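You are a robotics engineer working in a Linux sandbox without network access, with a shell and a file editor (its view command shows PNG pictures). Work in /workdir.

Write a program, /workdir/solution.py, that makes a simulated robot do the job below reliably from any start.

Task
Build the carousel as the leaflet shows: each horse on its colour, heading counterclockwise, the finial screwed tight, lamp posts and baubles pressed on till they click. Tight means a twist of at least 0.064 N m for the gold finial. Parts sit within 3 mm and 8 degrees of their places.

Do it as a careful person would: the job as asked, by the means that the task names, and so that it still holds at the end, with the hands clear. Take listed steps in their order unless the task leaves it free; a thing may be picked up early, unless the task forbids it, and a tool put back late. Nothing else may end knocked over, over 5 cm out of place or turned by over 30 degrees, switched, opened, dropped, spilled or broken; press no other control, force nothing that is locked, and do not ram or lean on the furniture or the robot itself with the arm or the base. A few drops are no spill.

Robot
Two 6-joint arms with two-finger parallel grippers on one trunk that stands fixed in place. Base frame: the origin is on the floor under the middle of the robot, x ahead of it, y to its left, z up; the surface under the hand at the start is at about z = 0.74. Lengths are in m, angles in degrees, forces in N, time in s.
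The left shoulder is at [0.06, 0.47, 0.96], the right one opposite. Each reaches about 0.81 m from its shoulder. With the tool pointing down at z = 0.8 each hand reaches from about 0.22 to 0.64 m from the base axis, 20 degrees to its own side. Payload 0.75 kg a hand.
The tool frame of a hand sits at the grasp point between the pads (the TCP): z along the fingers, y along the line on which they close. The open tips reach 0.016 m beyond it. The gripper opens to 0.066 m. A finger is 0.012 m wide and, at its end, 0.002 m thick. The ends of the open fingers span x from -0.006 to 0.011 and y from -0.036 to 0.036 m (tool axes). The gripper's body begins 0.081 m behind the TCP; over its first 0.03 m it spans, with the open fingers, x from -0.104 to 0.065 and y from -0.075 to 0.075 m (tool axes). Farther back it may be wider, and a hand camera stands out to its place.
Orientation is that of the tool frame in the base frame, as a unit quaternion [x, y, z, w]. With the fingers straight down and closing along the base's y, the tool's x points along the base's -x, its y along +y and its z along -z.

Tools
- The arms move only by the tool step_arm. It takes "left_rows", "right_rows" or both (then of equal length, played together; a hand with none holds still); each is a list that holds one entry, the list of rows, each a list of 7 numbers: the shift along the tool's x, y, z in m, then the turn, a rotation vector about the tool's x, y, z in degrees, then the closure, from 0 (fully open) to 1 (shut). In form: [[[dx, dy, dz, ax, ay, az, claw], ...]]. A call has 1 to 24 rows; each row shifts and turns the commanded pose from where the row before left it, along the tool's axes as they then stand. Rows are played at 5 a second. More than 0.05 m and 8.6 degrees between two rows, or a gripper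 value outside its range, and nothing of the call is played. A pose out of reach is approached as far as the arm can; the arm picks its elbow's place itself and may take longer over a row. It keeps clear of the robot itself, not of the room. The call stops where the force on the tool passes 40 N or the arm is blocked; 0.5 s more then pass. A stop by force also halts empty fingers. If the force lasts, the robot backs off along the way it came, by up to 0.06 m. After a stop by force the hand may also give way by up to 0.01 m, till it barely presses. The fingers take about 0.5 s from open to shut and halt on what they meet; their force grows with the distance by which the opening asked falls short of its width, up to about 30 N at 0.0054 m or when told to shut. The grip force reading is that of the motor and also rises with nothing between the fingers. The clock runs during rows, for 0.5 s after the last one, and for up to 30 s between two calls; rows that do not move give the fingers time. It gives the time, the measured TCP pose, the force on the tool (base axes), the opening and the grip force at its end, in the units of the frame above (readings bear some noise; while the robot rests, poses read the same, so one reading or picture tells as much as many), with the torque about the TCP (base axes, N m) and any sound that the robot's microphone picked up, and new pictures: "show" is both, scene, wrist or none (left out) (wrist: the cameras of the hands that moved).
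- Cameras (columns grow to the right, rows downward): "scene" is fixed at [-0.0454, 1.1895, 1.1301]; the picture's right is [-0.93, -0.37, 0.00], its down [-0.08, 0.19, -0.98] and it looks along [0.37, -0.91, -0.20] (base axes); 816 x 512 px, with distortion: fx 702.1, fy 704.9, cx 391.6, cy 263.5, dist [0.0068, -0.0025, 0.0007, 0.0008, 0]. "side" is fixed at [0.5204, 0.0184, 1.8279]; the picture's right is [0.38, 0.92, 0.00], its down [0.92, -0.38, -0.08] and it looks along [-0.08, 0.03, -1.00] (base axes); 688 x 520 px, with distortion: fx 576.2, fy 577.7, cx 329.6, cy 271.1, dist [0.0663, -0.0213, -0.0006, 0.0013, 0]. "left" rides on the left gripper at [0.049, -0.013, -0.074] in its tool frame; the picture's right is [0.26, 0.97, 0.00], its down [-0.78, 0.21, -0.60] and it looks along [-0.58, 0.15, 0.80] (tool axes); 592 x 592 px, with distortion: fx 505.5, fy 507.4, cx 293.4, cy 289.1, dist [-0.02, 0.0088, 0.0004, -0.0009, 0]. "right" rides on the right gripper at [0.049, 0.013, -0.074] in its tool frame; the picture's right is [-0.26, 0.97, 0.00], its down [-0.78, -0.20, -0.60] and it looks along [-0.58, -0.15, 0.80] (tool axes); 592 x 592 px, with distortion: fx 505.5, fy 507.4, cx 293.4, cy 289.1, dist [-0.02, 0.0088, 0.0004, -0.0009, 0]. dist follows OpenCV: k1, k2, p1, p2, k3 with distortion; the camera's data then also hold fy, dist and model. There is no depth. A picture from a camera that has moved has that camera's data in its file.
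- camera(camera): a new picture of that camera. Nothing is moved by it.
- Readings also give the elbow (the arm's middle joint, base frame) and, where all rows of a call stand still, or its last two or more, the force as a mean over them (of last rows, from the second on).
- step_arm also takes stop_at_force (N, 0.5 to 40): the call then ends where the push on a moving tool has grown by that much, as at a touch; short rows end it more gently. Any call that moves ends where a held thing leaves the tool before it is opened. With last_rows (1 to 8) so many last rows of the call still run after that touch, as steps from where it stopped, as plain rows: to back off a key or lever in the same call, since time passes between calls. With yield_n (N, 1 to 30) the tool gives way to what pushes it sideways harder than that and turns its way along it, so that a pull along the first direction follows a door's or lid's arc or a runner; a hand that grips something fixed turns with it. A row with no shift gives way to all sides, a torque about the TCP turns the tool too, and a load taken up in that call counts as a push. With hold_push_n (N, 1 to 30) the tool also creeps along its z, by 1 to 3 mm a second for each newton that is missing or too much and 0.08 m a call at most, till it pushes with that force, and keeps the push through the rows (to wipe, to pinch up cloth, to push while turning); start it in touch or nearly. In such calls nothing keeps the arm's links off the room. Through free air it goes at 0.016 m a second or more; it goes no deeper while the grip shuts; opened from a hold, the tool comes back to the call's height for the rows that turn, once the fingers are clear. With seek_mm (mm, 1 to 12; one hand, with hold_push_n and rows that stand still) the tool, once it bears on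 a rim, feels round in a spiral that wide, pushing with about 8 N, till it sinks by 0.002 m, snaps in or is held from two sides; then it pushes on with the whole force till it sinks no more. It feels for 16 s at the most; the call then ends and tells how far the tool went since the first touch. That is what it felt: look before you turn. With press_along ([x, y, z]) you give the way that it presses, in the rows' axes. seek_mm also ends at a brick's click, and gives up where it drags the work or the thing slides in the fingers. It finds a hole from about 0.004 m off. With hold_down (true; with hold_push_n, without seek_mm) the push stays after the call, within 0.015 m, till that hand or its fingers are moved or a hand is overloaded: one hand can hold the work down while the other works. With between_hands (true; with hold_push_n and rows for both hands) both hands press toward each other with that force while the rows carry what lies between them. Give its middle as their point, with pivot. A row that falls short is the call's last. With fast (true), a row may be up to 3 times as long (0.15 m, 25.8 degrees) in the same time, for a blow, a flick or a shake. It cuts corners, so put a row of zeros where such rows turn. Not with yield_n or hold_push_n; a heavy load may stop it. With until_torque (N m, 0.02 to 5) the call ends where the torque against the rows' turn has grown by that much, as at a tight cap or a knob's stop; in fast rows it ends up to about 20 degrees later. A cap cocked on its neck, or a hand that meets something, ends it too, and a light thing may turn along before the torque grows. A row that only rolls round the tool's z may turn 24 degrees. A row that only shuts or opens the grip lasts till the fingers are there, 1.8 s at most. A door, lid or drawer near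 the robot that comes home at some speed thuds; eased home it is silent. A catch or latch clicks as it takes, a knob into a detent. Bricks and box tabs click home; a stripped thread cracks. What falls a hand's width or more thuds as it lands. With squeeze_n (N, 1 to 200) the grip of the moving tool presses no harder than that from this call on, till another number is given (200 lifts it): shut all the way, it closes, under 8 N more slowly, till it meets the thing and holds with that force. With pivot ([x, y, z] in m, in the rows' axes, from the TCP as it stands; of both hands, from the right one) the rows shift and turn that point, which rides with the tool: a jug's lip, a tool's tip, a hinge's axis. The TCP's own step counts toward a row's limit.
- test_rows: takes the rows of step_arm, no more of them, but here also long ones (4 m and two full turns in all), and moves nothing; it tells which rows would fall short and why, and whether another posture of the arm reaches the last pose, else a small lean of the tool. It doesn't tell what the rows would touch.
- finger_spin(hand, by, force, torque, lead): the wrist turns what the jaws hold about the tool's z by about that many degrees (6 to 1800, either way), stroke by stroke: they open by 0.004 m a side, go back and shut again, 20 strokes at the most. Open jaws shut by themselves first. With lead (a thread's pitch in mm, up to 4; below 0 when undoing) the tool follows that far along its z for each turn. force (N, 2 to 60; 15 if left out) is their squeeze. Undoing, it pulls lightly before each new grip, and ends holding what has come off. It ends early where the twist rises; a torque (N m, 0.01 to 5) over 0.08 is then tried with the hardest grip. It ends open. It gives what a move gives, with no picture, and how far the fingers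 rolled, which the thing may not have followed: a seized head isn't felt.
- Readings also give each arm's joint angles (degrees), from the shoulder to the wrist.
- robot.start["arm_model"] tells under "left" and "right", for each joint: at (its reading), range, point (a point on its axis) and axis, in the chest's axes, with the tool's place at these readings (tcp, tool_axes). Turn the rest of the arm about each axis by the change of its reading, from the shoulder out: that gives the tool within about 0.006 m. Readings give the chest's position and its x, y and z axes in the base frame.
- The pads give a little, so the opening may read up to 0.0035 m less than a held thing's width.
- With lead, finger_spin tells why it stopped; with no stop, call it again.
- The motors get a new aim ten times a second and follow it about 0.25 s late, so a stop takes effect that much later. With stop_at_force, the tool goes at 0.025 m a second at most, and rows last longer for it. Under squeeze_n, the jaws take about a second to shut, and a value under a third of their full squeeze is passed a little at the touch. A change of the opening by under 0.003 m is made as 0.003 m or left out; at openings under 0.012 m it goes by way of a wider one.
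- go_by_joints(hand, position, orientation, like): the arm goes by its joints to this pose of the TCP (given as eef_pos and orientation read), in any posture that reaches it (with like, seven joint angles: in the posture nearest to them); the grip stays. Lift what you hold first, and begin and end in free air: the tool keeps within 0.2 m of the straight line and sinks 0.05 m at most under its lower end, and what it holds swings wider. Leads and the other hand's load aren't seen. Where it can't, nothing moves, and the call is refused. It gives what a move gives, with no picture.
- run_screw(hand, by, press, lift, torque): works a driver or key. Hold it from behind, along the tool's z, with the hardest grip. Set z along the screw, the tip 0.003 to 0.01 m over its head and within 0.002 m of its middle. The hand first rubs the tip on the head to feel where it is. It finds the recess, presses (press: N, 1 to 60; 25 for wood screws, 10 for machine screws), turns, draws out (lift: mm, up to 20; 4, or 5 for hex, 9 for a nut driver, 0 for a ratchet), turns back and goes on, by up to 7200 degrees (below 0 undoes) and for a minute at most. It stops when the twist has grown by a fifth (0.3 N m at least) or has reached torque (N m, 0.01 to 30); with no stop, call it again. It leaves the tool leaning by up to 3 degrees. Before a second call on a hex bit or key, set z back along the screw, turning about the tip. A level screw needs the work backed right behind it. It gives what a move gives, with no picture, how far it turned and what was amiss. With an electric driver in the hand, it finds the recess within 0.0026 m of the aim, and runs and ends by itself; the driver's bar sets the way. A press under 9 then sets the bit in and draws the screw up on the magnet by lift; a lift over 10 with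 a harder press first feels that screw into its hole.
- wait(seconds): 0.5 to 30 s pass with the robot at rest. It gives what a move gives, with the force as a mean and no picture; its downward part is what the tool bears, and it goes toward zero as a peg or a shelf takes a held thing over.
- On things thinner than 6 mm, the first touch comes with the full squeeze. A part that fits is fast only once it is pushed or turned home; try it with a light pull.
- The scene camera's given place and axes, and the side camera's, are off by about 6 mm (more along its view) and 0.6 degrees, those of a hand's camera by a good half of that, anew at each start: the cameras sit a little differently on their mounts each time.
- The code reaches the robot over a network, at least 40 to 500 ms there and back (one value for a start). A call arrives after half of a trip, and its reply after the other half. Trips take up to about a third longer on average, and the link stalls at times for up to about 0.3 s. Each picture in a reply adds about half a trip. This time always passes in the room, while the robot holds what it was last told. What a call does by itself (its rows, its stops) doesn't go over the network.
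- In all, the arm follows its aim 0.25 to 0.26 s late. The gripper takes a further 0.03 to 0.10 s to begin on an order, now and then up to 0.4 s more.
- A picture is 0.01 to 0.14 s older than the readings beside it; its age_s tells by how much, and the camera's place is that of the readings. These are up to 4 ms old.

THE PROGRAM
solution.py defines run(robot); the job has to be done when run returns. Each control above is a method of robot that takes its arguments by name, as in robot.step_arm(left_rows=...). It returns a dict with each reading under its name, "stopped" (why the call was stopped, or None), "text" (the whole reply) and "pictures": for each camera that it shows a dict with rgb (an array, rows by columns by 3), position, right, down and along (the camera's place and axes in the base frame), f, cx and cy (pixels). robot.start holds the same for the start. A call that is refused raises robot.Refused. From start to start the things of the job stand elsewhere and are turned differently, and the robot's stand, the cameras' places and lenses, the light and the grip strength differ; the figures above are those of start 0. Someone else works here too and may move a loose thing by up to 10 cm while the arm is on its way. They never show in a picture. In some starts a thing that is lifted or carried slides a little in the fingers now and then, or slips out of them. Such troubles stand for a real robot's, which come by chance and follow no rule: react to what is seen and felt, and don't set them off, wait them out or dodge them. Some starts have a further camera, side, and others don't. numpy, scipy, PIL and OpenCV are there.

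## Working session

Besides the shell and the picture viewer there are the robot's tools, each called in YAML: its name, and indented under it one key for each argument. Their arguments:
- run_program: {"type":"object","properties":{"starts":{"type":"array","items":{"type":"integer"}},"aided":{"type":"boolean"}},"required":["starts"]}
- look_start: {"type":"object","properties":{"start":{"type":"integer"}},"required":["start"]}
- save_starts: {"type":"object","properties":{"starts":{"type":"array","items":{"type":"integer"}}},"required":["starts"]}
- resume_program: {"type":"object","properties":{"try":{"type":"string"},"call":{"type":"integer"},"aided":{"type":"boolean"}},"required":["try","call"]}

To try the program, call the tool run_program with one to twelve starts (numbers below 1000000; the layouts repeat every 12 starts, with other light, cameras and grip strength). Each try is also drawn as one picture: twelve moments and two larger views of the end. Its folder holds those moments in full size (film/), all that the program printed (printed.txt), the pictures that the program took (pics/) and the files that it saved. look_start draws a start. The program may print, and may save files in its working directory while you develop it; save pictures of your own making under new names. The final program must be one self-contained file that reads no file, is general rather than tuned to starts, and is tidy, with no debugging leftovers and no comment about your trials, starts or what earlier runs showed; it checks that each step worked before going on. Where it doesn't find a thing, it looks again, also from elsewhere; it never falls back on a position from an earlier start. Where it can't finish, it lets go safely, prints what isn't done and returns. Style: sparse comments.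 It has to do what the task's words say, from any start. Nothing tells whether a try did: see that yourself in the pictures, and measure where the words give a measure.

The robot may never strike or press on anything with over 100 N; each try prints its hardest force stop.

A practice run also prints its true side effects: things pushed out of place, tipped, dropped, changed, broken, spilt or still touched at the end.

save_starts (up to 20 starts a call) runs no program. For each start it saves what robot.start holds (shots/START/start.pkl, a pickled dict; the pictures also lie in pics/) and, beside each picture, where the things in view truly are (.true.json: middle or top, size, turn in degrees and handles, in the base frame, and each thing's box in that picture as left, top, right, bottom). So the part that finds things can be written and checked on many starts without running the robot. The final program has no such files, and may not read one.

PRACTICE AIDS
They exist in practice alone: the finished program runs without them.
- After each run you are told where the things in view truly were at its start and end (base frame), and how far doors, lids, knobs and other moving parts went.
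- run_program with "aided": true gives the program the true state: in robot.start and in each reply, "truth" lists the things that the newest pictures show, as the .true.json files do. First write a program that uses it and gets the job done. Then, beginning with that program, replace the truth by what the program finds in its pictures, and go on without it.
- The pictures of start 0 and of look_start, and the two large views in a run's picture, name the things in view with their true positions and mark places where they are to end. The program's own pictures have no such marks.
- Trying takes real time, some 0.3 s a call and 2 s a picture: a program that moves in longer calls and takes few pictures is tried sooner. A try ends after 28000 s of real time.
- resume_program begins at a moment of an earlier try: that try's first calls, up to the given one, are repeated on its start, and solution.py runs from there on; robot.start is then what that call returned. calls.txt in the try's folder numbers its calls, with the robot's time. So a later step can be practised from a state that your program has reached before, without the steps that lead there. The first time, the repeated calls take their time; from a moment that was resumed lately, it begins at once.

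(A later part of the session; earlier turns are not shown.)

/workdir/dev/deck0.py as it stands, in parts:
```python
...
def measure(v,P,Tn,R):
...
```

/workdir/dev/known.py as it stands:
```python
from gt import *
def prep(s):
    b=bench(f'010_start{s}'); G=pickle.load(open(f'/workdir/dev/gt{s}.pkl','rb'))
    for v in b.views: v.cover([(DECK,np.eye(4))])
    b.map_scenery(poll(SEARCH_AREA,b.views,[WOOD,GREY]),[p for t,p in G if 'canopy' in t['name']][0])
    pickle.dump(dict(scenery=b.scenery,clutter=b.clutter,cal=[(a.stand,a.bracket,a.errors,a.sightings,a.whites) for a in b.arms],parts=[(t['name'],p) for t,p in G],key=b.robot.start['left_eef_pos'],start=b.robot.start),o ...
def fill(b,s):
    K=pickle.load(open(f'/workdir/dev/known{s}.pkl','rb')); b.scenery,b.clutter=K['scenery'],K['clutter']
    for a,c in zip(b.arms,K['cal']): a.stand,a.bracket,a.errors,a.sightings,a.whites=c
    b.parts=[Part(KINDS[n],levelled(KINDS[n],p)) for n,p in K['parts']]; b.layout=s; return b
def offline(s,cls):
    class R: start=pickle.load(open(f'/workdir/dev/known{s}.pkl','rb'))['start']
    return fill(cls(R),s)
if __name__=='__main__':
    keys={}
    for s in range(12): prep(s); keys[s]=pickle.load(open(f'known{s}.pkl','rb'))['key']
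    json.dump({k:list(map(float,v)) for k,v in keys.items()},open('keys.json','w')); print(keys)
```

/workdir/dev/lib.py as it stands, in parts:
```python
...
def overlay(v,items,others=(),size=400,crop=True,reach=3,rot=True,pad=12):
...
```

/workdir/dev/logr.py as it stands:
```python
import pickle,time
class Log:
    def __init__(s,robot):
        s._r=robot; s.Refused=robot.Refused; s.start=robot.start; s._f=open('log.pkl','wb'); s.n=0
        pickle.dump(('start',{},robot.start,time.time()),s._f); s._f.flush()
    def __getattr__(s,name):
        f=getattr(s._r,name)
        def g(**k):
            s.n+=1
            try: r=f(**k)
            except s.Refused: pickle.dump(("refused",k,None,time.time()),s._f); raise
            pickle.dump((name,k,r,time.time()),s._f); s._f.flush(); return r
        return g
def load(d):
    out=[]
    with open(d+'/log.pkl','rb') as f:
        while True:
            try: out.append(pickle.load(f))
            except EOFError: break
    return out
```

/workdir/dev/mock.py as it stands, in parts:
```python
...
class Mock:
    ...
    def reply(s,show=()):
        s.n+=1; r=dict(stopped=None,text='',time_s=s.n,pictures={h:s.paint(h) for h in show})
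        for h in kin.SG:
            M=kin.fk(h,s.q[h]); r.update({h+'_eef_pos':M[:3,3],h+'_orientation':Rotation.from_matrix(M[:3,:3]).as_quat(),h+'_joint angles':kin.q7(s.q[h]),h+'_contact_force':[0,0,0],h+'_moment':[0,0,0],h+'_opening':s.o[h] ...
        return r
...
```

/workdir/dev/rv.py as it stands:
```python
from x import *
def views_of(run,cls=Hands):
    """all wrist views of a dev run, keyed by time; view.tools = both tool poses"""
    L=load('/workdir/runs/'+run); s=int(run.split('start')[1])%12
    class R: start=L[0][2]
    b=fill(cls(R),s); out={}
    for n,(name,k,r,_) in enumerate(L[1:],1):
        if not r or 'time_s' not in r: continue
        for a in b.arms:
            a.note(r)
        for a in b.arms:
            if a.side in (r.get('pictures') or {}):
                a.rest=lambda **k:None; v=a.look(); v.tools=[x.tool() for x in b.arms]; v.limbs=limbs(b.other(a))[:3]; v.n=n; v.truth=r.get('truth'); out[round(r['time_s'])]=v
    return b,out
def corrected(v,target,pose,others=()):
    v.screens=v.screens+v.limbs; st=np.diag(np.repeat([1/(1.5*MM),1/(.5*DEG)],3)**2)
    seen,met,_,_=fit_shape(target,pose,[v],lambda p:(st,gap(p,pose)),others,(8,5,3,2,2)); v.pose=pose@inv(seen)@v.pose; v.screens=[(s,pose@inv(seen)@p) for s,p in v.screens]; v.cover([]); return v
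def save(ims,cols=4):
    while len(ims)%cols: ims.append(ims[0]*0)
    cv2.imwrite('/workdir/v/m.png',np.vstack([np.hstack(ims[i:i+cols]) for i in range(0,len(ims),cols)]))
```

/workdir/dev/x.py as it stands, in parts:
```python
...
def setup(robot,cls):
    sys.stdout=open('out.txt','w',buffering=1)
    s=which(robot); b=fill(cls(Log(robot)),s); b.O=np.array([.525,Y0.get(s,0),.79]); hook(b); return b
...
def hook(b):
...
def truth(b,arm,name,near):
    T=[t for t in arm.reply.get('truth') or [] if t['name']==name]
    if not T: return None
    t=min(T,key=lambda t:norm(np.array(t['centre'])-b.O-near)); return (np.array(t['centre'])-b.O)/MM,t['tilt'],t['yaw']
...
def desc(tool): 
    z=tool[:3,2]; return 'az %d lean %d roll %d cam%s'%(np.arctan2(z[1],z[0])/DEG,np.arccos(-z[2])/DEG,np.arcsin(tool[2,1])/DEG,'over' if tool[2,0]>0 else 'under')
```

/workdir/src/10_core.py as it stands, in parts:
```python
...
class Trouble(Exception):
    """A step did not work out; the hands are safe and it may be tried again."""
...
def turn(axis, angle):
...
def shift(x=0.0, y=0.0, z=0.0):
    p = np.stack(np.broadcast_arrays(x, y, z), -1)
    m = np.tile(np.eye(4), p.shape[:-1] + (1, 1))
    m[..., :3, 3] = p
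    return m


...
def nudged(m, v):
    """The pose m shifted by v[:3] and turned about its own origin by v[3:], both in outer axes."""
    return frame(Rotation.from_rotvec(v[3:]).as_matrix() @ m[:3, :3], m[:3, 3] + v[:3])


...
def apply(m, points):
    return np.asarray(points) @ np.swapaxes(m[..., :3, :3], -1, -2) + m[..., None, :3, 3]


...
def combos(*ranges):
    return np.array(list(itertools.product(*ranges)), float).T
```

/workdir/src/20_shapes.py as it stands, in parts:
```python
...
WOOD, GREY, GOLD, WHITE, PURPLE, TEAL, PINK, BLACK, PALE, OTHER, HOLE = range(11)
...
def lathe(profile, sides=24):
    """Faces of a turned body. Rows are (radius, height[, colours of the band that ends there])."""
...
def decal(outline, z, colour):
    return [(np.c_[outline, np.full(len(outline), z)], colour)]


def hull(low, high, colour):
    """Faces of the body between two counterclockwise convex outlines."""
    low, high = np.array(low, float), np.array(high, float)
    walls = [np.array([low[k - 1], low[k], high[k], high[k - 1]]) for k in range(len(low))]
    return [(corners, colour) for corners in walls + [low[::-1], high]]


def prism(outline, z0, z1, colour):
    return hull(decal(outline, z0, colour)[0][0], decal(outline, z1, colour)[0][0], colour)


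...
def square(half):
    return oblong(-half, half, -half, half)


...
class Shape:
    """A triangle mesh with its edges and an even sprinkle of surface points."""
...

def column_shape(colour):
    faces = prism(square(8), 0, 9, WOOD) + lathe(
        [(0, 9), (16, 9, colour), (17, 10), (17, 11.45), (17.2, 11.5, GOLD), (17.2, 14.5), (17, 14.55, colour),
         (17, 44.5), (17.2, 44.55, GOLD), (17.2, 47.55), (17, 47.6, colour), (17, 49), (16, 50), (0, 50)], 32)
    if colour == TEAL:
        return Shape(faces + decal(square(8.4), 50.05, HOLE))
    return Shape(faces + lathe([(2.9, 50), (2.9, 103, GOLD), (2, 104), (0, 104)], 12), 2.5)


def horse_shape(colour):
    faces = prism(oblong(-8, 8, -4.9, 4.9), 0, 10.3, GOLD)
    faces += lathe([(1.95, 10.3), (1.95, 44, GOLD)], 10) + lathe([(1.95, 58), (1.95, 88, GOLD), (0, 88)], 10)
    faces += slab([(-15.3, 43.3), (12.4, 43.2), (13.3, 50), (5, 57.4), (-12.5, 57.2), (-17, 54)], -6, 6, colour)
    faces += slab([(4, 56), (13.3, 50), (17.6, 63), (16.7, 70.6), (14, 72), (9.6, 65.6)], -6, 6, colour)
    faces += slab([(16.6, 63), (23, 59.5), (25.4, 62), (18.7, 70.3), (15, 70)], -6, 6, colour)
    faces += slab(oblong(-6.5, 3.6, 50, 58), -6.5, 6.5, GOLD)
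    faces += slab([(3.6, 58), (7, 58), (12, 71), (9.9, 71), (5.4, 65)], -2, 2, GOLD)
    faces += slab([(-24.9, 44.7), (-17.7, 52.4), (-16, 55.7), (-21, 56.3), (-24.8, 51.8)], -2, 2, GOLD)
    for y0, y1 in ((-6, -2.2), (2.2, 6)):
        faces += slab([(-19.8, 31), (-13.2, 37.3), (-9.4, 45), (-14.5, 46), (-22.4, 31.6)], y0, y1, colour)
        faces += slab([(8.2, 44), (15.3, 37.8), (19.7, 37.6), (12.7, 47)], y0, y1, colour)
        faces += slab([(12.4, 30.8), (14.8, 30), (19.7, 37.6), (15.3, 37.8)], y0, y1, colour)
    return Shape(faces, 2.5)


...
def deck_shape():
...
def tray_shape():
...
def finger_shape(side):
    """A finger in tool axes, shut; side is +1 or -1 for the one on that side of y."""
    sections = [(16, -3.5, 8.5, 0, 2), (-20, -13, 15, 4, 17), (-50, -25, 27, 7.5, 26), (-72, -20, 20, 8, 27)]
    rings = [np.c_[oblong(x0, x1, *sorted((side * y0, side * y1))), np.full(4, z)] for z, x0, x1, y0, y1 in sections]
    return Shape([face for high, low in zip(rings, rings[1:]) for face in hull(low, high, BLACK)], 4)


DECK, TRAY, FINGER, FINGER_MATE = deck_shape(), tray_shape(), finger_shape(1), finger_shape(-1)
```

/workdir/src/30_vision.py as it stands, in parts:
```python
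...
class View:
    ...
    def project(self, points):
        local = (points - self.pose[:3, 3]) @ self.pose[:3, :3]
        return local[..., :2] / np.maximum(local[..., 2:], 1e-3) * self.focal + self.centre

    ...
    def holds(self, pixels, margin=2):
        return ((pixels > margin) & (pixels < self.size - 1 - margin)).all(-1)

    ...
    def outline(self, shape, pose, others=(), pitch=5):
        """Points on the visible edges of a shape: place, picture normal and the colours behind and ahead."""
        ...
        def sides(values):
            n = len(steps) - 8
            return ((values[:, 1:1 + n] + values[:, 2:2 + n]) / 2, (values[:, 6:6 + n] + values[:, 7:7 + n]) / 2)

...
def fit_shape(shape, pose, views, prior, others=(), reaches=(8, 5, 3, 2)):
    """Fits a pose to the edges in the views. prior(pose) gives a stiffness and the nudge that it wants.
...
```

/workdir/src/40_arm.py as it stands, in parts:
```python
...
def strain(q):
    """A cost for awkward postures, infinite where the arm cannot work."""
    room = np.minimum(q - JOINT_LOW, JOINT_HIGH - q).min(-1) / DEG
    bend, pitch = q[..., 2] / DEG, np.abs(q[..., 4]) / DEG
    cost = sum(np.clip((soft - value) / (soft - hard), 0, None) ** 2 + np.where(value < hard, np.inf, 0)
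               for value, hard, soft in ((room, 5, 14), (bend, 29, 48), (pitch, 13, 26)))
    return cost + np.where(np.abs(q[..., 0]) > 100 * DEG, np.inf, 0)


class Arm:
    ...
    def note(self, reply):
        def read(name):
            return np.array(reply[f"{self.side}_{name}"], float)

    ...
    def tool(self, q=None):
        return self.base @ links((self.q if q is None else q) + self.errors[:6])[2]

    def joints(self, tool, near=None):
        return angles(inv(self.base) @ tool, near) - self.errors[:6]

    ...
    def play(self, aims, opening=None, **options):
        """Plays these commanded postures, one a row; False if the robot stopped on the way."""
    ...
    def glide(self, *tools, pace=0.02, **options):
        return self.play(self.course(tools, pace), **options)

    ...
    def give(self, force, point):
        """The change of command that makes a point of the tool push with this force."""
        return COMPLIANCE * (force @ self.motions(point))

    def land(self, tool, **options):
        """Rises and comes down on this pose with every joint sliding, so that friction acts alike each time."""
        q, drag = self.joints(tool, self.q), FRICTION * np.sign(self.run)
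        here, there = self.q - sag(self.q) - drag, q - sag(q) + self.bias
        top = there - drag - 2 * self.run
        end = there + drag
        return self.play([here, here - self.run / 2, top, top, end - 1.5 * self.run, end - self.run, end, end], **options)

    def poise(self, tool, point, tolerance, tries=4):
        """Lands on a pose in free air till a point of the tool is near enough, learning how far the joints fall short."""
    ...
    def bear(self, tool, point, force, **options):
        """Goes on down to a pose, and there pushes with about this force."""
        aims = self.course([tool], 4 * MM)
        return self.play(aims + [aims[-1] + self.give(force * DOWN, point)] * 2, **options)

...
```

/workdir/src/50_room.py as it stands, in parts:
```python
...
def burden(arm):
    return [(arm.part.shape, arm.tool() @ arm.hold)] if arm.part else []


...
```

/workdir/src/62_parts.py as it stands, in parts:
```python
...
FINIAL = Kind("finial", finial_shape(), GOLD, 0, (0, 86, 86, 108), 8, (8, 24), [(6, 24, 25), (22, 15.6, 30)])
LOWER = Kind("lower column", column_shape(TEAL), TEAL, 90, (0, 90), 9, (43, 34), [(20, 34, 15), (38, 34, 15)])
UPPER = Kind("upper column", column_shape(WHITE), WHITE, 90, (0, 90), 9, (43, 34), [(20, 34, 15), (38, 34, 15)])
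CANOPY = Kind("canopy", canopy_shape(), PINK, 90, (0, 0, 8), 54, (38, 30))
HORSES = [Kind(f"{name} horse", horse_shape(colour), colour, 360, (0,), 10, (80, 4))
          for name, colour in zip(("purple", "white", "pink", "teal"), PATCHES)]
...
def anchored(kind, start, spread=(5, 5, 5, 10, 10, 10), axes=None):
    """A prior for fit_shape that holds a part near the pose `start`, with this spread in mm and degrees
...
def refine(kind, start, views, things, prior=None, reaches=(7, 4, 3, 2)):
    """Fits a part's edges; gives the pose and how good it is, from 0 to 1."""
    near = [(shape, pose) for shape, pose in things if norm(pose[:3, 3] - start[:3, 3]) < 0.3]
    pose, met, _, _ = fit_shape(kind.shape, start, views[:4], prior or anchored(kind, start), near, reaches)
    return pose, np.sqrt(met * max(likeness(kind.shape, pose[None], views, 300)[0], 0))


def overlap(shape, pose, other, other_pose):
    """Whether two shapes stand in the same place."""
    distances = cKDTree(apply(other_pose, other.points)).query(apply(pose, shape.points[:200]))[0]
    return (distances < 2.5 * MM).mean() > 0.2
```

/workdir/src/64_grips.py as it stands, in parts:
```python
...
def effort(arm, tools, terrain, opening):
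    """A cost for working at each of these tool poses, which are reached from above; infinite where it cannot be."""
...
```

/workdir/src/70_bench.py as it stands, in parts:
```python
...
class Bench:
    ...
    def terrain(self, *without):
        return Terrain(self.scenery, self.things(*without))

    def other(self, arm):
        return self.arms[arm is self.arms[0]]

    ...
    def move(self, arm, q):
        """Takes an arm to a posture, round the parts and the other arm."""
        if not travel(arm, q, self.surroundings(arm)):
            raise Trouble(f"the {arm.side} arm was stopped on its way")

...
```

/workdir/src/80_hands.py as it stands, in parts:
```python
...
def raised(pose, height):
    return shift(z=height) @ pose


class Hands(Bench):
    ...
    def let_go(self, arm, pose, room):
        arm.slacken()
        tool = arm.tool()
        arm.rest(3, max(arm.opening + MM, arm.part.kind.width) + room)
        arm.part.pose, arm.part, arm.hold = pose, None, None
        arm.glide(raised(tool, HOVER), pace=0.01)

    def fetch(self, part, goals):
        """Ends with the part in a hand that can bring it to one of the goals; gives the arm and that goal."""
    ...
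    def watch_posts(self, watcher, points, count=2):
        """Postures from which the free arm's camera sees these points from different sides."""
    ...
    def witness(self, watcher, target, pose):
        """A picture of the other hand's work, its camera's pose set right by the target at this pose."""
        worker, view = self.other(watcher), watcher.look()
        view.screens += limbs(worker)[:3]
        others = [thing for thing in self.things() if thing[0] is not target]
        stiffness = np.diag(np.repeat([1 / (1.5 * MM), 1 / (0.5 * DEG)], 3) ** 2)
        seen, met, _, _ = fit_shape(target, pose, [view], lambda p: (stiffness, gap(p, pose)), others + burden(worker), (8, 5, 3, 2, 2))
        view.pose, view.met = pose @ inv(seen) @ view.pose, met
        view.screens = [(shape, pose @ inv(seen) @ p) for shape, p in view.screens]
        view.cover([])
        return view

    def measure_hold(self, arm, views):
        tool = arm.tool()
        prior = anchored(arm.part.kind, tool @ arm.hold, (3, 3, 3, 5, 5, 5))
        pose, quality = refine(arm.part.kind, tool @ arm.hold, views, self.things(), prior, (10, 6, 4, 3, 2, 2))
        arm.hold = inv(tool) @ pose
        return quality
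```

View /workdir/v/m.png

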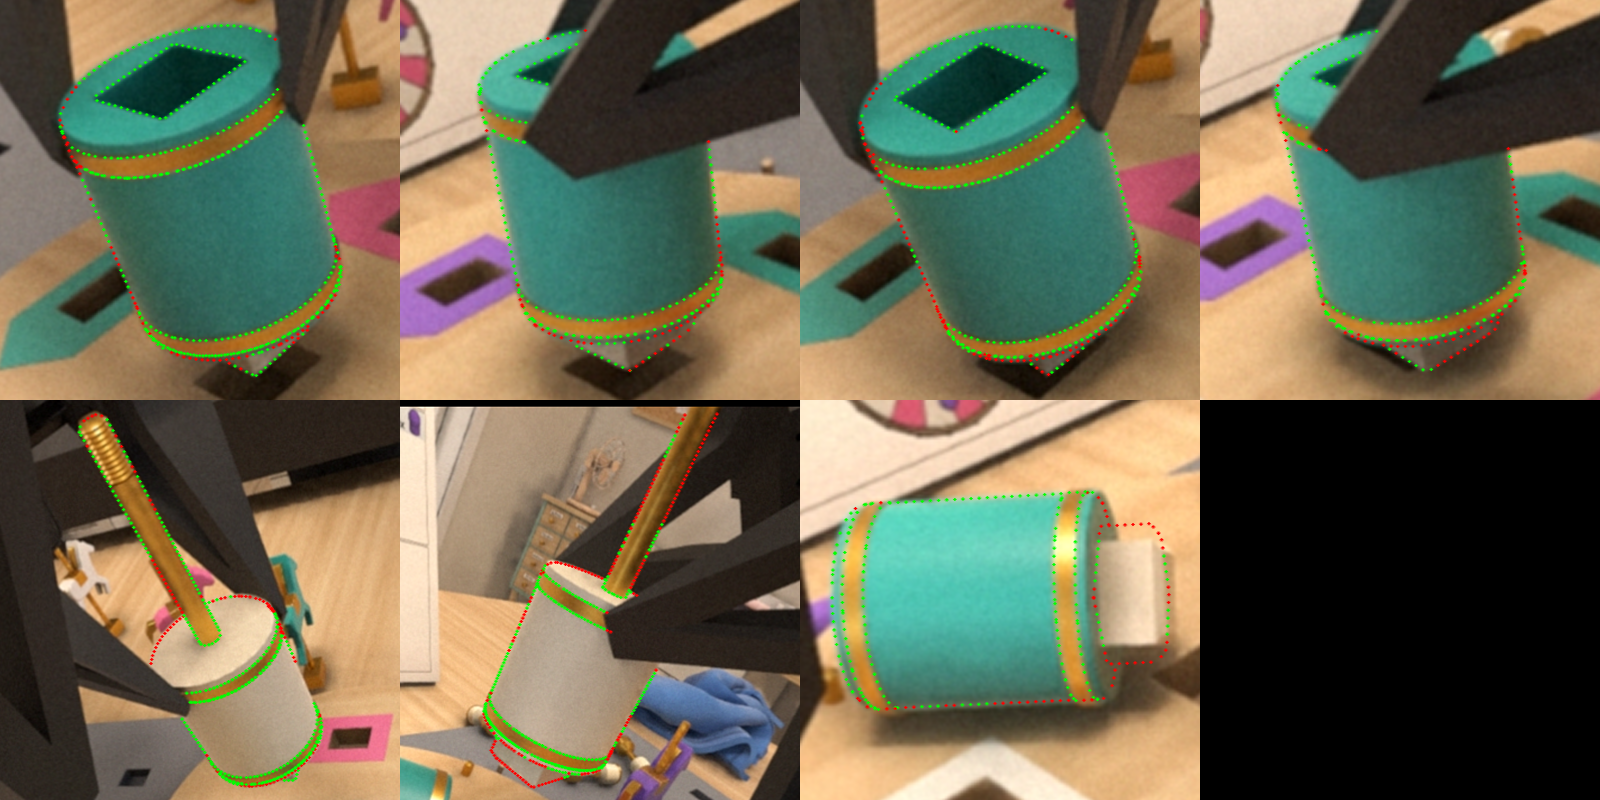

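```bash
cd /workdir && python3 - <<'EOF'
p='src/20_shapes.py'; s=open(p).read()
a=s.index('def column_shape'); b=s.index('def horse_shape')
s=s[:a]+'''def barrel_faces(colour):
    return lathe([(0, 10), (16.1, 10, colour), (17.05, 11), (17.05, 11.9), (17.2, 11.95, GOLD), (17.2, 15.05),
                  (17.05, 15.1, colour), (17.05, 44.9), (17.2, 44.95, GOLD), (17.2, 48.1), (17.05, 48.15, colour),
                  (17.05, 49.1), (16.1, 50.1), (0, 50.1)], 32)


def key_faces(colour):
    """The square tenon of a column, and the lower one's socket."""
    tenon = hull(np.c_[square(6.5), [0] * 4], np.c_[square(8), [1.5] * 4], PALE)[:5] + prism(square(8), 1.5, 10, PALE)[:4]
    return tenon + (decal(square(8.4), 50.15, HOLE) if colour == TEAL else [])


def column_shape(colour):
    rod = lathe([(2.9, 50), (2.9, 103, GOLD), (2, 104), (0, 104)], 12) if colour == WHITE else []
    return Shape(barrel_faces(colour) + key_faces(colour) + rod, 2.5)


'''+s[b:]
open(p,'w').write(s)
p='src/62_parts.py'; s=open(p).read()
s=s.replace("(0, 90), 9, (43, 34)","(0, 90), 10, (43, 34)")
s=s.replace('''def overlap(''','''def squared(kind, pose, views, spins=np.arange(-45, 45)):
    """A column's pose, turned about its axis till its square ends lie on edges in the pictures."""
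    key = Shape([(corners, (PALE, HOLE, OTHER)[k % 2 + k // 5 % 2]) for k, (corners, _) in enumerate(key_faces(kind.colour))])
    poses, scores = pose @ turn(Z, spins * DEG), np.zeros(len(spins))
    for view in views:
        shade = cv2.GaussianBlur(np.log(np.float32(view.rgb) + 20), (0, 0), 0.7)
        for index, turned in enumerate(poses):
            points, normals, _ = view.outline(key, turned, [(BARREL, pose), *view.others], 1.5)
            if len(points):
                a, b = (cv2.remap(shade, np.float32(view.project(points) + k * normals)[None], None, cv2.INTER_LINEAR)[0]
                        for k in (-1, 1))
                scores[index] += (np.sqrt(norm(a - b, axis=1).clip(0, 0.4)) - 0.22).sum()
    squared.scores = scores
    return poses[cv2.GaussianBlur(scores[:, None], (0, 0), 1.2).argmax()]


def overlap(''')
open(p,'w').write(s)
p='src/20_shapes.py'; s=open(p).read()
s=s.replace("DECK, TRAY, FINGER, FINGER_MATE = deck_shape(), tray_shape(), finger_shape(1), finger_shape(-1)","DECK, TRAY, BARREL = deck_shape(), tray_shape(), Shape(barrel_faces(OTHER))\nFINGER, FINGER_MATE = finger_shape(1), finger_shape(-1)")
open(p,'w').write(s)
EOF
cat > dev/t26.py <<'EOF'
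from rv import *
b,V=views_of('015_start0'); T=list(V); I=np.eye(4)
def P(x,y,z,tx,ty,yaw): return nudged(shift(x*MM,y*MM,z*MM)@turn(Z,yaw*DEG),np.array([0,0,0,-ty,tx,0])*DEG)
vs=[V[t] for t in T]; c=lambda i:corrected(vs[i],DECK,I)
its=[[LOWER,P(-2,.7,6.3,1.2,1.2,0),[c(2),c(3)]],[LOWER,P(-4.7,-.9,.2,2.7,2.6,0),[c(4),c(5)]],[LOWER,P(-3.8,-2.1,0,.2,.1,0),[c(6),c(7)]],
     [UPPER,P(0,-1.1,45.8,.2,.9,0),[c(11),c(12)]],[LOWER,shift(.021,.022,.017)@turn(Z,44*DEG)@turn(Y,90*DEG)@shift(z=-.025),[c(8)]]]
ims=[]
for k,p,vv in its:
    for v in vv: v.others=[(DECK,I)]
    p,q=refine(k,p,vv,[(DECK,I)]); y=lambda p:np.arctan2(p[1,0],p[0,0])/DEG; t0=time.time()
    p2=squared(k,p,vv); print('refine yaw %.1f squared %.1f'%(y(p),y(p2)),'%.1fs'%(time.time()-t0),np.round(squared.scores[::3]).astype(int))
    if k is LOWER:
        p3=squared(UPPER,p,vv); print('  tenon only %.1f'%y(p3),np.round(squared.scores[::3]).astype(int))
    p4,q=refine(k,p2,vv,[(DECK,I)]); print('  again %.1f'%y(p4),q)
    if k is UPPER or len(vv)==1: ims+=[overlay(v,[(k.shape,p2)],size=500) for v in vv]
save(ims,3)
EOF
cd dev && rm -f ../v/m.png && python3 t26.py
```

```text
refine yaw 0.4 squared -0.6 0.5s [1 2 1 1 1 2 2 2 3 3 4 5 5 6 9 9 6 3 3 3 3 3 2 2 2 2 2 2 2 3]
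  tenon only -0.6 [1 2 1 1 1 2 2 2 3 3 4 5 5 6 9 9 6 3 3 3 3 3 2 2 2 2 2 2 2 3]
  again 0.4 0.7546139163270354
refine yaw -5.7 squared 30.4 0.5s [4 3 3 3 4 4 3 3 3 3 2 3 3 6 4 4 3 2 2 1 3 4 4 7 6 6 6 7 6 6]
  tenon only 30.4 [4 3 3 3 4 4 3 3 3 3 2 3 3 6 4 4 3 2 2 1 3 4 4 7 6 6 6 7 6 6]
  again 29.3 0.66071250507865
refine yaw -6.4 squared -6.4 0.5s [2 2 1 1 0 1 1 1 2 2 3 3 4 4 5 7 5 3 1 1 1 2 1 2 1 2 2 2 2 2]
  tenon only -6.4 [2 2 1 1 0 1 1 1 2 2 3 3 4 4 5 7 5 3 1 1 1 2 1 2 1 2 2 2 2 2]
  again -6.8 0.7051171676013595
refine yaw -0.9 squared 0.1 0.4s [ 1  1  0 -1  0  1  3  4  4  2  3  3  4  5  6 11  9  5  3  1  1  1  1  1  3  2  2  2  2  2]
  again -0.9 0.6860979768483861
refine yaw 112.2 squared 132.3 0.2s [ 7  7  7  6  6  6  6  6  6  5  5  5  5  5  6  6  6  6  6  7  7  8 10 14 15 18 20 19 11  8]
  tenon only 132.3 [ 7  7  7  6  6  6  6  6  6  5  5  5  5  5  6  6  6  6  6  7  7  8 10 14 15 18 20 19 11  8]
  again 132.0 0.73599093599754
```

View /workdir/v/m.png

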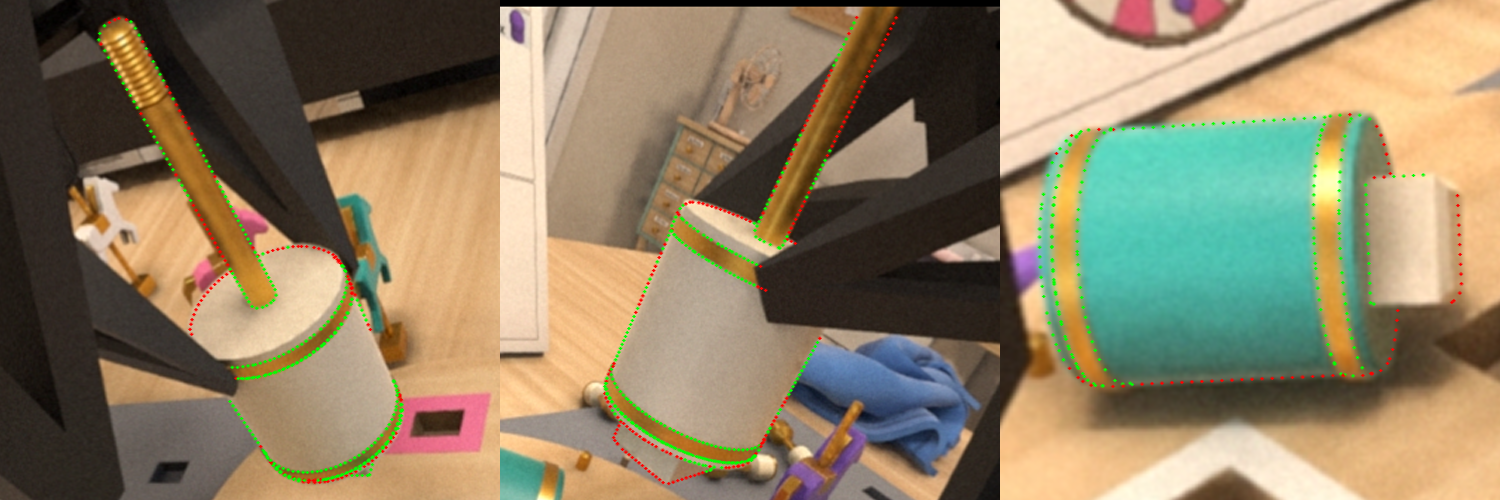

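```bash
cd /workdir && python3 - <<'EOF'
p='src/62_parts.py'; s=open(p).read()
s=s.replace('''def squared(kind, pose, views, spins=np.arange(-45, 45)):''','''def squared(kind, pose, views, others):''')
s=s.replace('''    key = Shape([(corners, (PALE, HOLE, OTHER)[k % 2 + k // 5 % 2]) for k, (corners, _) in enumerate(key_faces(kind.colour))])
    poses, scores = pose @ turn(Z, spins * DEG), np.zeros(len(spins))
''','''    key = Shape([(corners, index % OTHER) for index, (corners, _) in enumerate(key_faces(kind.colour))])
    poses = pose @ turn(Z, np.arange(-45, 45) * DEG)
    scores = np.zeros(len(poses))
''').replace("[(BARREL, pose), *view.others]","[(BARREL, pose), *others]").replace("    squared.scores = scores\n","")
open(p,'w').write(s)

p='src/40_arm.py'; s=open(p).read()
s=s.replace('''    cost = sum(np.clip((soft - value) / (soft - hard), 0, None) ** 2 + np.where(value < hard, np.inf, 0)
               for value, hard, soft in ((room, 5, 14), (bend, 29, 48), (pitch, 13, 26)))''','''    cost = sum(most * np.clip((soft - value) / (soft - hard), 0, None) ** 2 + np.where(value < hard, np.inf, 0)
               for value, hard, soft, most in ((room, 5, 14, 1), (bend, 29, 52, 1.5), (pitch, 13, 40, 3)))''')
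open(p,'w').write(s)

p='src/80_hands.py'; s=open(p).read()
a=s.index('    def measure_hold(')
s=s[:a]+'''    def measure(self, part, pose, views, spread=(3, 3, 3, 5, 5, 5)):
        """Fits a part to close views, from about this pose; gives the pose and how good it is."""
        things = self.things(part)
        if part.kind in (LOWER, UPPER):
            pose = refine(part.kind, pose, views, things, anchored(part.kind, pose, spread), (10, 6, 4))[0]
            pose, spread = squared(part.kind, pose, views, things), (*spread[:5], 0.7)
        return refine(part.kind, pose, views, things, anchored(part.kind, pose, spread), (10, 6, 4, 3, 2, 2))
'''
s=s.replace('''        stiffness = np.diag(np.repeat([1 / (1.5 * MM), 1 / (0.5 * DEG)], 3) ** 2)
        seen, met, _, _ = fit_shape(target, pose, [view], lambda p: (stiffness, gap(p, pose)), others + burden(worker), (8, 5, 3, 2, 2))''','''        stiffness = np.diag(np.repeat([1 / (1.5 * MM), 1 / (0.5 * DEG)], 3) ** 2)
        seen, met, _, _ = fit_shape(target, pose, [view], lambda p: (stiffness, gap(p, pose)), others + burden(worker),
                                    (10, 6, 4, 3, 2, 2))''')
open(p,'w').write(s)
EOF
cat > src/85_fitting.py <<'EOF'

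# ---------------------------------------------------------------- fitting parts

AIM_SPOTS = combos(*[np.arange(-2, 2.01, 0.1) * MM] * 2).T


def bell(offsets, spread):
    return np.exp(-0.5 * (offsets ** 2).sum(-1) / spread ** 2)


def facing(kind, pose, goal):
    """The equal of the goal that is nearest to this attitude of a part."""
    angle = np.arctan2(*(inv(goal) @ pose)[1::-1, 0])
    return goal @ turn(Z, kind.period * round(angle / kind.period) if kind.period else angle)


class Fitter(Hands):
    """Sets parts into their places. `base` is the (shape, pose) pair of the thing that takes the part."""

    def watch(self, watcher, points, base):
        """Two views of these points from different sides."""
        views = []
        for q in sorted(self.watch_posts(watcher, points), key=lambda q: norm(q - watcher.q)):
            self.move(watcher, q)
            views.append(self.witness(watcher, *base))
        return views

    def line_up(self, arm, goal, base):
        """Holds the part just over its place and has the other hand measure how it sits."""
        part = arm.part
        arm.glide(raised(facing(part.kind, arm.held(), goal), part.kind.mouth + 11 * MM) @ inv(arm.hold))
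        views = self.watch(self.other(arm), apply(goal, [(0, 0, part.kind.mouth + z * MM) for z in (0, 12, 24)]), base)
        pose, quality = self.measure(part, arm.held(), views)
        arm.hold = inv(arm.tool()) @ pose
        return quality

    def peck(self, arm, goal, tries=6):
        """Sets the part lightly on the likeliest spots, one after the other, till it sinks in."""
        mouth = raised(goal, arm.part.kind.mouth)
        arm.poise(raised(mouth, 4 * MM) @ inv(arm.hold), arm.hold[:3, 3], 0.8 * MM, 3)
        odds, drift = bell(AIM_SPOTS, 0.5 * MM), np.zeros(2)
        for _ in range(tries):
            spot = AIM_SPOTS[cv2.GaussianBlur(odds.reshape(41, 41), (0, 0), 3).argmax()]
            arm.land(shift(*spot - drift, -2.8 * MM) @ mouth @ inv(arm.hold))
            offset = (arm.held() - mouth)[:3, 3]
            if -2.4 * MM < offset[2] < -0.6 * MM:
                arm.play([arm.aim + arm.give(1.5 * DOWN, arm.hold[:3, 3])] * 2)
            if (arm.held() - mouth)[2, 3] < -2.2 * MM:
                return True
            drift += 0.4 * (offset[:2] - spot)
            odds *= 1 - 0.9 * bell(AIM_SPOTS - offset[:2], 0.33 * MM)
        return False

    def enter(self, arm, goal, base):
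        """Gets the part's foot through the mouth of its place; gives the goal as it was met."""
        part = arm.part
        for _ in range(5):
            self.line_up(arm, goal, base)
            goal = facing(part.kind, arm.held(), goal)
            if self.peck(arm, goal):
                view = self.witness(self.other(arm), *base)
                pose = refine(part.kind, arm.held(), [view], self.things(), anchored(part.kind, arm.held(), (1, 1, 3, 4, 4, 1)))[0]
                if (pose - goal)[2, 3] < part.kind.mouth - 1.2 * MM:
                    return shift(*(arm.held() - goal)[:2, 3]) @ goal
        raise Trouble(f"the {part.kind.name} does not go in")

    def click(self, arm, goal):
        """Presses harder and harder till the part clicks home."""
        heard, foot = len(arm.sounds), arm.hold[:3, 3]
        arm.glide(goal @ inv(arm.hold), pace=4 * MM)
        aim = arm.aim
        for force in range(6, 40, 3):
            arm.play([aim + arm.give(force * DOWN, foot)] * 2)
            if len(arm.sounds) > heard or (arm.held() - goal)[2, 3] < -5 * MM:
                break
        return len(arm.sounds) > heard

    def inspect(self, watcher, part, base):
        """Measures a part that has been let go; False if it is not where it was left."""
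        views = self.watch(watcher, apply(part.pose, part.shape.points[:5]), base)
        part.pose, quality = self.measure(part, part.pose, views, (1.5, 1.5, 2, 4, 4, 5))
        return quality > 0.35

    def sweeps(self, arm, pose, hold, terrain):
        """The longest row of hand poses that turns a round part clockwise where it stands."""
        tools = np.tile(pose @ SPINS[::-1] @ inv(hold), (2, 1, 1))
        costs, q = effort(arm, tools, terrain, FINIAL.width + FINGER_ROOM), arm.joints(tools)
        best, first = slice(0, 0), 0
        for last in range(len(tools)):
            if costs[last] > 2.5:
                first = last + 1
            elif np.abs(q[last] - q[last - 1]).max() > 20 * DEG:
                first = last
            if best.stop - best.start < last + 1 - first <= 24:
                best = slice(first, last + 1)
        return tools[best]
EOF
python3 - <<'EOF'
p='/workdir/src/40_arm.py'; s=open(p).read()
s=s.replace('''    def joints(self, tool, near=None):''','''    def held(self):
        return self.tool() @ self.hold

    def joints(self, tool, near=None):''')
open(p,'w').write(s)
EOF
cat > dev/t27.py <<'EOF'
from x import *
for s in (0,4,1):
    b=offline(s,Fitter); P=lambda k:[p for p in b.parts if p.kind is k]
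    for k,z in ((LOWER,-.01),(UPPER,.03),(CANOPY,.08)): P(k)[0].pose=shift(z=z)
    for k in range(4): P(HORSES[k])[0].pose=turn(Z,k*90*DEG)@shift(.048,0,-.010)@turn(Z,90*DEG)
    T=b.terrain(P(FINIAL)[0])
    for a in b.arms: print(s,a.side,[(round(sl/DEG),round((len(b.sweeps(a,shift(z=.13),h,T))-1)*7.5)) for sl,h in zip(SLANTS,holds(FINIAL)) if len(b.sweeps(a,shift(z=.13),h,T))>1])
EOF
cd dev; python3 t27.py
```

```text
0 left [(15, 52), (25, 60), (33, 68), (40, 68), (47, 68), (54, 60), (62, 60), (75, 38), (90, 30), (-15, 112), (-25, 135), (-33, 142), (-40, 150), (-47, 68), (-54, 60), (-62, 60), (-75, 38)]
0 right [(47, 8), (54, 22), (62, 22), (75, 15), (90, 22), (-47, 15), (-54, 15), (-62, 15), (-75, 22)]
4 left [(33, 30), (40, 38), (47, 45), (54, 38), (62, 38), (75, 30), (90, 30), (-33, 60), (-40, 90), (-47, 45), (-54, 38), (-62, 38), (-75, 30)]
4 right [(33, 30), (40, 38), (47, 45), (54, 45), (62, 45), (75, 30), (90, 30), (-25, 15), (-33, 75), (-40, 90), (-47, 45), (-54, 38), (-62, 45), (-75, 30)]
1 left [(47, 8), (54, 15), (62, 15), (75, 22), (90, 22), (-47, 8), (-54, 22), (-62, 15), (-75, 22)]
1 right [(15, 38), (25, 52), (33, 60), (40, 68), (47, 68), (54, 60), (62, 60), (75, 38), (90, 22), (-15, 90), (-25, 120), (-33, 135), (-40, 135), (-47, 68), (-54, 60), (-62, 60), (-75, 38)]
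```

```bash
cd /workdir && cat >> dev/x.py <<'EOF'
def checkpoint(b,tag):
    S=dict(layout=b.layout,O=b.O,parts=[(p.pose,p.fitted) for p in b.parts],arms=[(a.aim,a.bias,a.claw,a.hold,a.part and b.parts.index(a.part),a.run) for a in b.arms],n=b.robot.n)
    pickle.dump(S,open(f'/workdir/dev/ck_{b.layout}_{tag}.pkl','wb')); print('CHECKPOINT',tag,b.robot.n)
def restore(robot,cls,s,tag):
    sys.stdout=open('out.txt','w',buffering=1)
    S=pickle.load(open(f'/workdir/dev/ck_{s}_{tag}.pkl','rb')); b=offline(s,cls); b.robot=Log(robot); b.O=S['O']; b.robot.n=S['n']
    for p,c in zip(b.parts,S['parts']): p.pose,p.fitted=c
    for a,c in zip(b.arms,S['arms']):
        a.robot=b.robot; a.note(robot.start); a.aim,a.bias,a.claw,a.hold,i,a.run=c; a.part=None if i is None else b.parts[i]
    hook(b); return b
EOF
cat > solution.py <<'EOF'
import sys; sys.path.insert(0,'/workdir/dev')
from x import *
def bring(b,part,goals,base):
    arm,goal=b.fetch(part,goals); print('FETCHED',part.kind.name,desc(goal@inv(arm.hold)),np.round(arm.joints(goal@inv(arm.hold))/DEG)); mouth=part.kind.mouth
    b.move(arm,arm.joints(raised(goal,mouth+HOVER)@inv(arm.hold)))
    goal=b.enter(arm,goal,base); print('ENTERED',np.round(goal[:3,3]/MM,1)); return arm,goal
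def install(b,part,goals,base):
    arm,goal=bring(b,part,goals,base); w=b.other(arm)
    if part.kind in (POST,BAUBLE): print('CLICK',b.click(arm,goal))
    else: arm.bear(goal@inv(arm.hold),arm.hold[:3,3],2)
    b.let_go(arm,goal,RELEASE_ROOM)
    ok=b.inspect(w,part,base); print('TRUE',ok,truth(b,w,part.kind.name,goal[:3,3])); assert ok
def upright(p): return shift(*p[:3,3])@turn(Z,np.arctan2(p[1,0],p[0,0]))
def run(robot):
    b=setup(robot,Fitter); s=b.layout; D=(DECK,np.eye(4)); P=lambda k:[p for p in b.parts if p.kind is k]
    lo,up,ca,fi=P(LOWER)[0],P(UPPER)[0],P(CANOPY)[0],P(FINIAL)[0]
    install(b,lo,shift(z=-.010)[None],D)
    install(b,up,raised(upright(lo.pose),.04)[None],(lo.shape,lo.pose))
    install(b,ca,shift(*up.pose[:2,3],.08)[None],(up.shape,up.pose))
    checkpoint(b,'canopy')
    base=(ca.shape,ca.pose)
    arm,goal=bring(b,fi,shift(*ca.pose[:2,3],.126)[None],base)
    checkpoint(b,'finial')
    v=b.witness(b.other(arm),*base); print([t for t in b.other(arm).reply['truth'] if 'finial' in t['name']])
EOF
```

```text
(no output)
```

run_program:
  starts: [0,4,11]
  aided: true

```text
start 0: the program ran to its end; ended at 227 s after 131 calls; force stops 0; side effects: finial is still touched; picture: runs/016_start0/film.png
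truly, at the start (base frame, m): pink horse middle [0.371, -0.019, 0.784], turned 127.0 degrees; teal horse middle [0.383, 0.048, 0.784], turned -172.0 degrees; purple horse middle [0.53, -0.045, 0.789], turned -90.0 degrees; white horse middle [0.31, -0.138, 0.784], turned 173.0 degrees; lower column middle [0.474, -0.33, 0.765], turned -93.0 degrees; upper column middle [0.53, -0.195, 0.797], turned -90.0 degrees; striped canopy middle [0.39, 0.314, 0.772], turned -11.0 degrees; lamp post middle [0.653, -0.068, 0.753], turned -6.0 degrees; lamp post middle [0.578, -0.094, 0.759], turned -20.0 degrees; lamp post middle [0.605, 0.199, 0.759], turned -74.0 degrees; lamp post middle [0.578, -0.155, 0.759], turned 57.0 degrees; gold finial middle [0.404, 0.19, 0.752], turned 78.0 degrees; purple bauble middle [0.572, 0.396, 0.76], turned 142.0 degrees; purple bauble middle [0.627, 0.343, 0.763], turned -90.0 degrees; purple bauble middle [0.629, 0.073, 0.76], turned -143.0 degrees; purple bauble middle [0.666, 0.113, 0.748], turned -91.0 degrees
truly, at the end (base frame, m): pink horse middle [0.371, -0.019, 0.784], turned 127.0 degrees; teal horse middle [0.383, 0.048, 0.784], turned -172.0 degrees; purple horse middle [0.53, -0.045, 0.789], turned -90.0 degrees; white horse middle [0.31, -0.138, 0.784], turned 173.0 degrees; lower column middle [0.525, 0.1, 0.805], turned -1.0 degrees; upper column middle [0.525, 0.1, 0.872], turned -1.0 degrees; striped canopy middle [0.525, 0.1, 0.893], turned 90.0 degrees; lamp post middle [0.654, -0.068, 0.753], turned -2.0 degrees; lamp post middle [0.578, -0.094, 0.759], turned -20.0 degrees; lamp post middle [0.605, 0.199, 0.759], turned -74.0 degrees; lamp post middle [0.578, -0.155, 0.759], turned 57.0 degrees; gold finial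 middle [0.526, 0.1, 0.94], turned 69.0 degrees; purple bauble middle [0.572, 0.396, 0.76], turned 142.0 degrees; purple bauble middle [0.627, 0.343, 0.763], turned -90.0 degrees; purple bauble middle [0.629, 0.073, 0.76], turned -143.0 degrees; purple bauble middle [0.666, 0.113, 0.748], turned -91.0 degrees

start 4: the program crashed; ended at 6 s after 4 calls; force stops 0; side effects: none; picture: runs/016_start4/film.png
truly, at the start (base frame, m): pink horse middle [0.403, -0.268, 0.784], turned 68.0 degrees; teal horse middle [0.465, -0.145, 0.789], turned -90.0 degrees; purple horse middle [0.53, -0.145, 0.789], turned -90.0 degrees; white horse middle [0.53, -0.23, 0.789], turned -90.0 degrees; lower column middle [0.329, -0.373, 0.765], turned -146.0 degrees; upper column middle [0.341, -0.063, 0.792], turned 151.0 degrees; striped canopy middle [0.51, 0.18, 0.775], turned -90.0 degrees; lamp post middle [0.656, -0.185, 0.753], turned -60.0 degrees; lamp post middle [0.625, -0.068, 0.759], turned -22.0 degrees; lamp post middle [0.64, -0.222, 0.759], turned -74.0 degrees; lamp post middle [0.615, -0.302, 0.759], turned -3.0 degrees; gold finial middle [0.475, 0.308, 0.764], turned -32.0 degrees; purple bauble middle [0.611, 0.281, 0.76], turned 17.0 degrees; purple bauble middle [0.564, 0.297, 0.76], turned 66.0 degrees; purple bauble middle [0.682, 0.232, 0.748], turned 82.0 degrees; purple bauble middle [0.637, 0.094, 0.76], turned -37.0 degrees
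truly, at the end (base frame, m): pink horse middle [0.403, -0.268, 0.784], turned 68.0 degrees; teal horse middle [0.465, -0.145, 0.789], turned -90.0 degrees; purple horse middle [0.53, -0.145, 0.789], turned -90.0 degrees; white horse middle [0.53, -0.23, 0.789], turned -90.0 degrees; lower column middle [0.365, -0.378, 0.757], turned -93.0 degrees; upper column middle [0.341, -0.063, 0.792], turned 151.0 degrees; striped canopy middle [0.51, 0.18, 0.775], turned -90.0 degrees; lamp post middle [0.656, -0.185, 0.753], turned -60.0 degrees; lamp post middle [0.625, -0.068, 0.759], turned -22.0 degrees; lamp post middle [0.64, -0.222, 0.759], turned -74.0 degrees; lamp post middle [0.615, -0.302, 0.759], turned -3.0 degrees; gold finial middle [0.475, 0.308, 0.764], turned -32.0 degrees; purple bauble middle [0.611, 0.281, 0.76], turned 17.0 degrees; purple bauble middle [0.564, 0.297, 0.76], turned 66.0 degrees; purple bauble middle [0.682, 0.232, 0.748], turned 82.0 degrees; purple bauble middle [0.637, 0.094, 0.76], turned -37.0 degrees
Traceback (most recent call last):
  File "solution.py", line 17, in run
    install(b,lo,shift(z=-.010)[None],D)
    ~~~~~~~^^^^^^^^^^^^^^^^^^^^^^^^^^^^^
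  File "solution.py", line 8, in install
    arm,goal=bring(b,part,goals,base); w=b.other(arm)
             ~~~~~^^^^^^^^^^^^^^^^^^^
  File "solution.py", line 4, in bring
    arm,goal=b.fetch(part,goals); print('FETCHED',part.kind.name,desc(goal@inv(arm.hold)),np.round(arm.joints(goal@inv(arm.hold))/DEG)); mouth=part.kind.mouth
             ~~~~~~~^^^^^^^^^^^^
  File "/workdir/src/80_hands.py", line 86, in fetch
    self.grasp(arm, part, tool, opening)
    ~~~~~~~~~~^^^^^^^^^^^^^^^^^^^^^^^^^^
  File "/workdir/src/80_hands.py", line 41, in grasp
    raise Trouble(f"the {part.kind.name} is not where it was")
lib.Trouble: the lower column is not where it was

start 11: the program crashed; ended at 181 s after 89 calls; force stops 0; side effects: none; picture: runs/016_start11/film.png
truly, at the start (base frame, m): pink horse middle [0.465, -0.33, 0.789], turned -90.0 degrees; teal horse middle [0.405, -0.218, 0.784], turned -37.0 degrees; purple horse middle [0.365, -0.373, 0.784], turned -63.0 degrees; white horse middle [0.53, -0.33, 0.789], turned -90.0 degrees; lower column middle [0.472, -0.478, 0.765], turned -68.0 degrees; upper column middle [0.338, -0.098, 0.757], turned -109.0 degrees; striped canopy middle [0.51, 0.08, 0.775], turned -90.0 degrees; lamp post middle [0.571, -0.21, 0.759], turned -52.0 degrees; lamp post middle [0.569, -0.243, 0.759], turned 79.0 degrees; lamp post middle [0.612, -0.221, 0.759], turned 12.0 degrees; lamp post middle [0.608, -0.394, 0.759], turned -60.0 degrees; gold finial middle [0.547, 0.258, 0.757], turned 91.0 degrees; purple bauble middle [0.606, 0.209, 0.76], turned -130.0 degrees; purple bauble middle [0.612, 0.151, 0.76], turned -35.0 degrees; purple bauble middle [0.639, -0.063, 0.76], turned -92.0 degrees; purple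 bauble middle [0.641, -0.14, 0.76], turned 56.0 degrees
truly, at the end (base frame, m): pink horse middle [0.465, -0.329, 0.789], turned -90.0 degrees; teal horse middle [0.405, -0.218, 0.784], turned -37.0 degrees; purple horse middle [0.365, -0.373, 0.784], turned -63.0 degrees; white horse middle [0.53, -0.329, 0.789], turned -90.0 degrees; lower column middle [0.54, -0.084, 0.807], turned 128.0 degrees; upper column middle [0.338, -0.098, 0.757], turned -109.0 degrees; striped canopy middle [0.51, 0.08, 0.775], turned -90.0 degrees; lamp post middle [0.571, -0.21, 0.759], turned -52.0 degrees; lamp post middle [0.569, -0.243, 0.759], turned 79.0 degrees; lamp post middle [0.612, -0.221, 0.759], turned 12.0 degrees; lamp post middle [0.608, -0.394, 0.759], turned -60.0 degrees; gold finial middle [0.547, 0.258, 0.757], turned 91.0 degrees; purple bauble middle [0.606, 0.209, 0.76], turned -129.0 degrees; purple bauble middle [0.612, 0.151, 0.76], turned -35.0 degrees; purple bauble middle [0.639, -0.063, 0.76], turned -92.0 degrees; purple bauble middle [0.641, -0.14, 0.76], turned 56.0 degrees
Traceback (most recent call last):
  File "solution.py", line 17, in run
    install(b,lo,shift(z=-.010)[None],D)
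    ~~~~~~~^^^^^^^^^^^^^^^^^^^^^^^^^^^^^
  File "solution.py", line 12, in install
    ok=b.inspect(w,part,base); print('TRUE',ok,truth(b,w,part.kind.name,goal[:3,3])); assert ok
                                                                                             ^^
AssertionError
```

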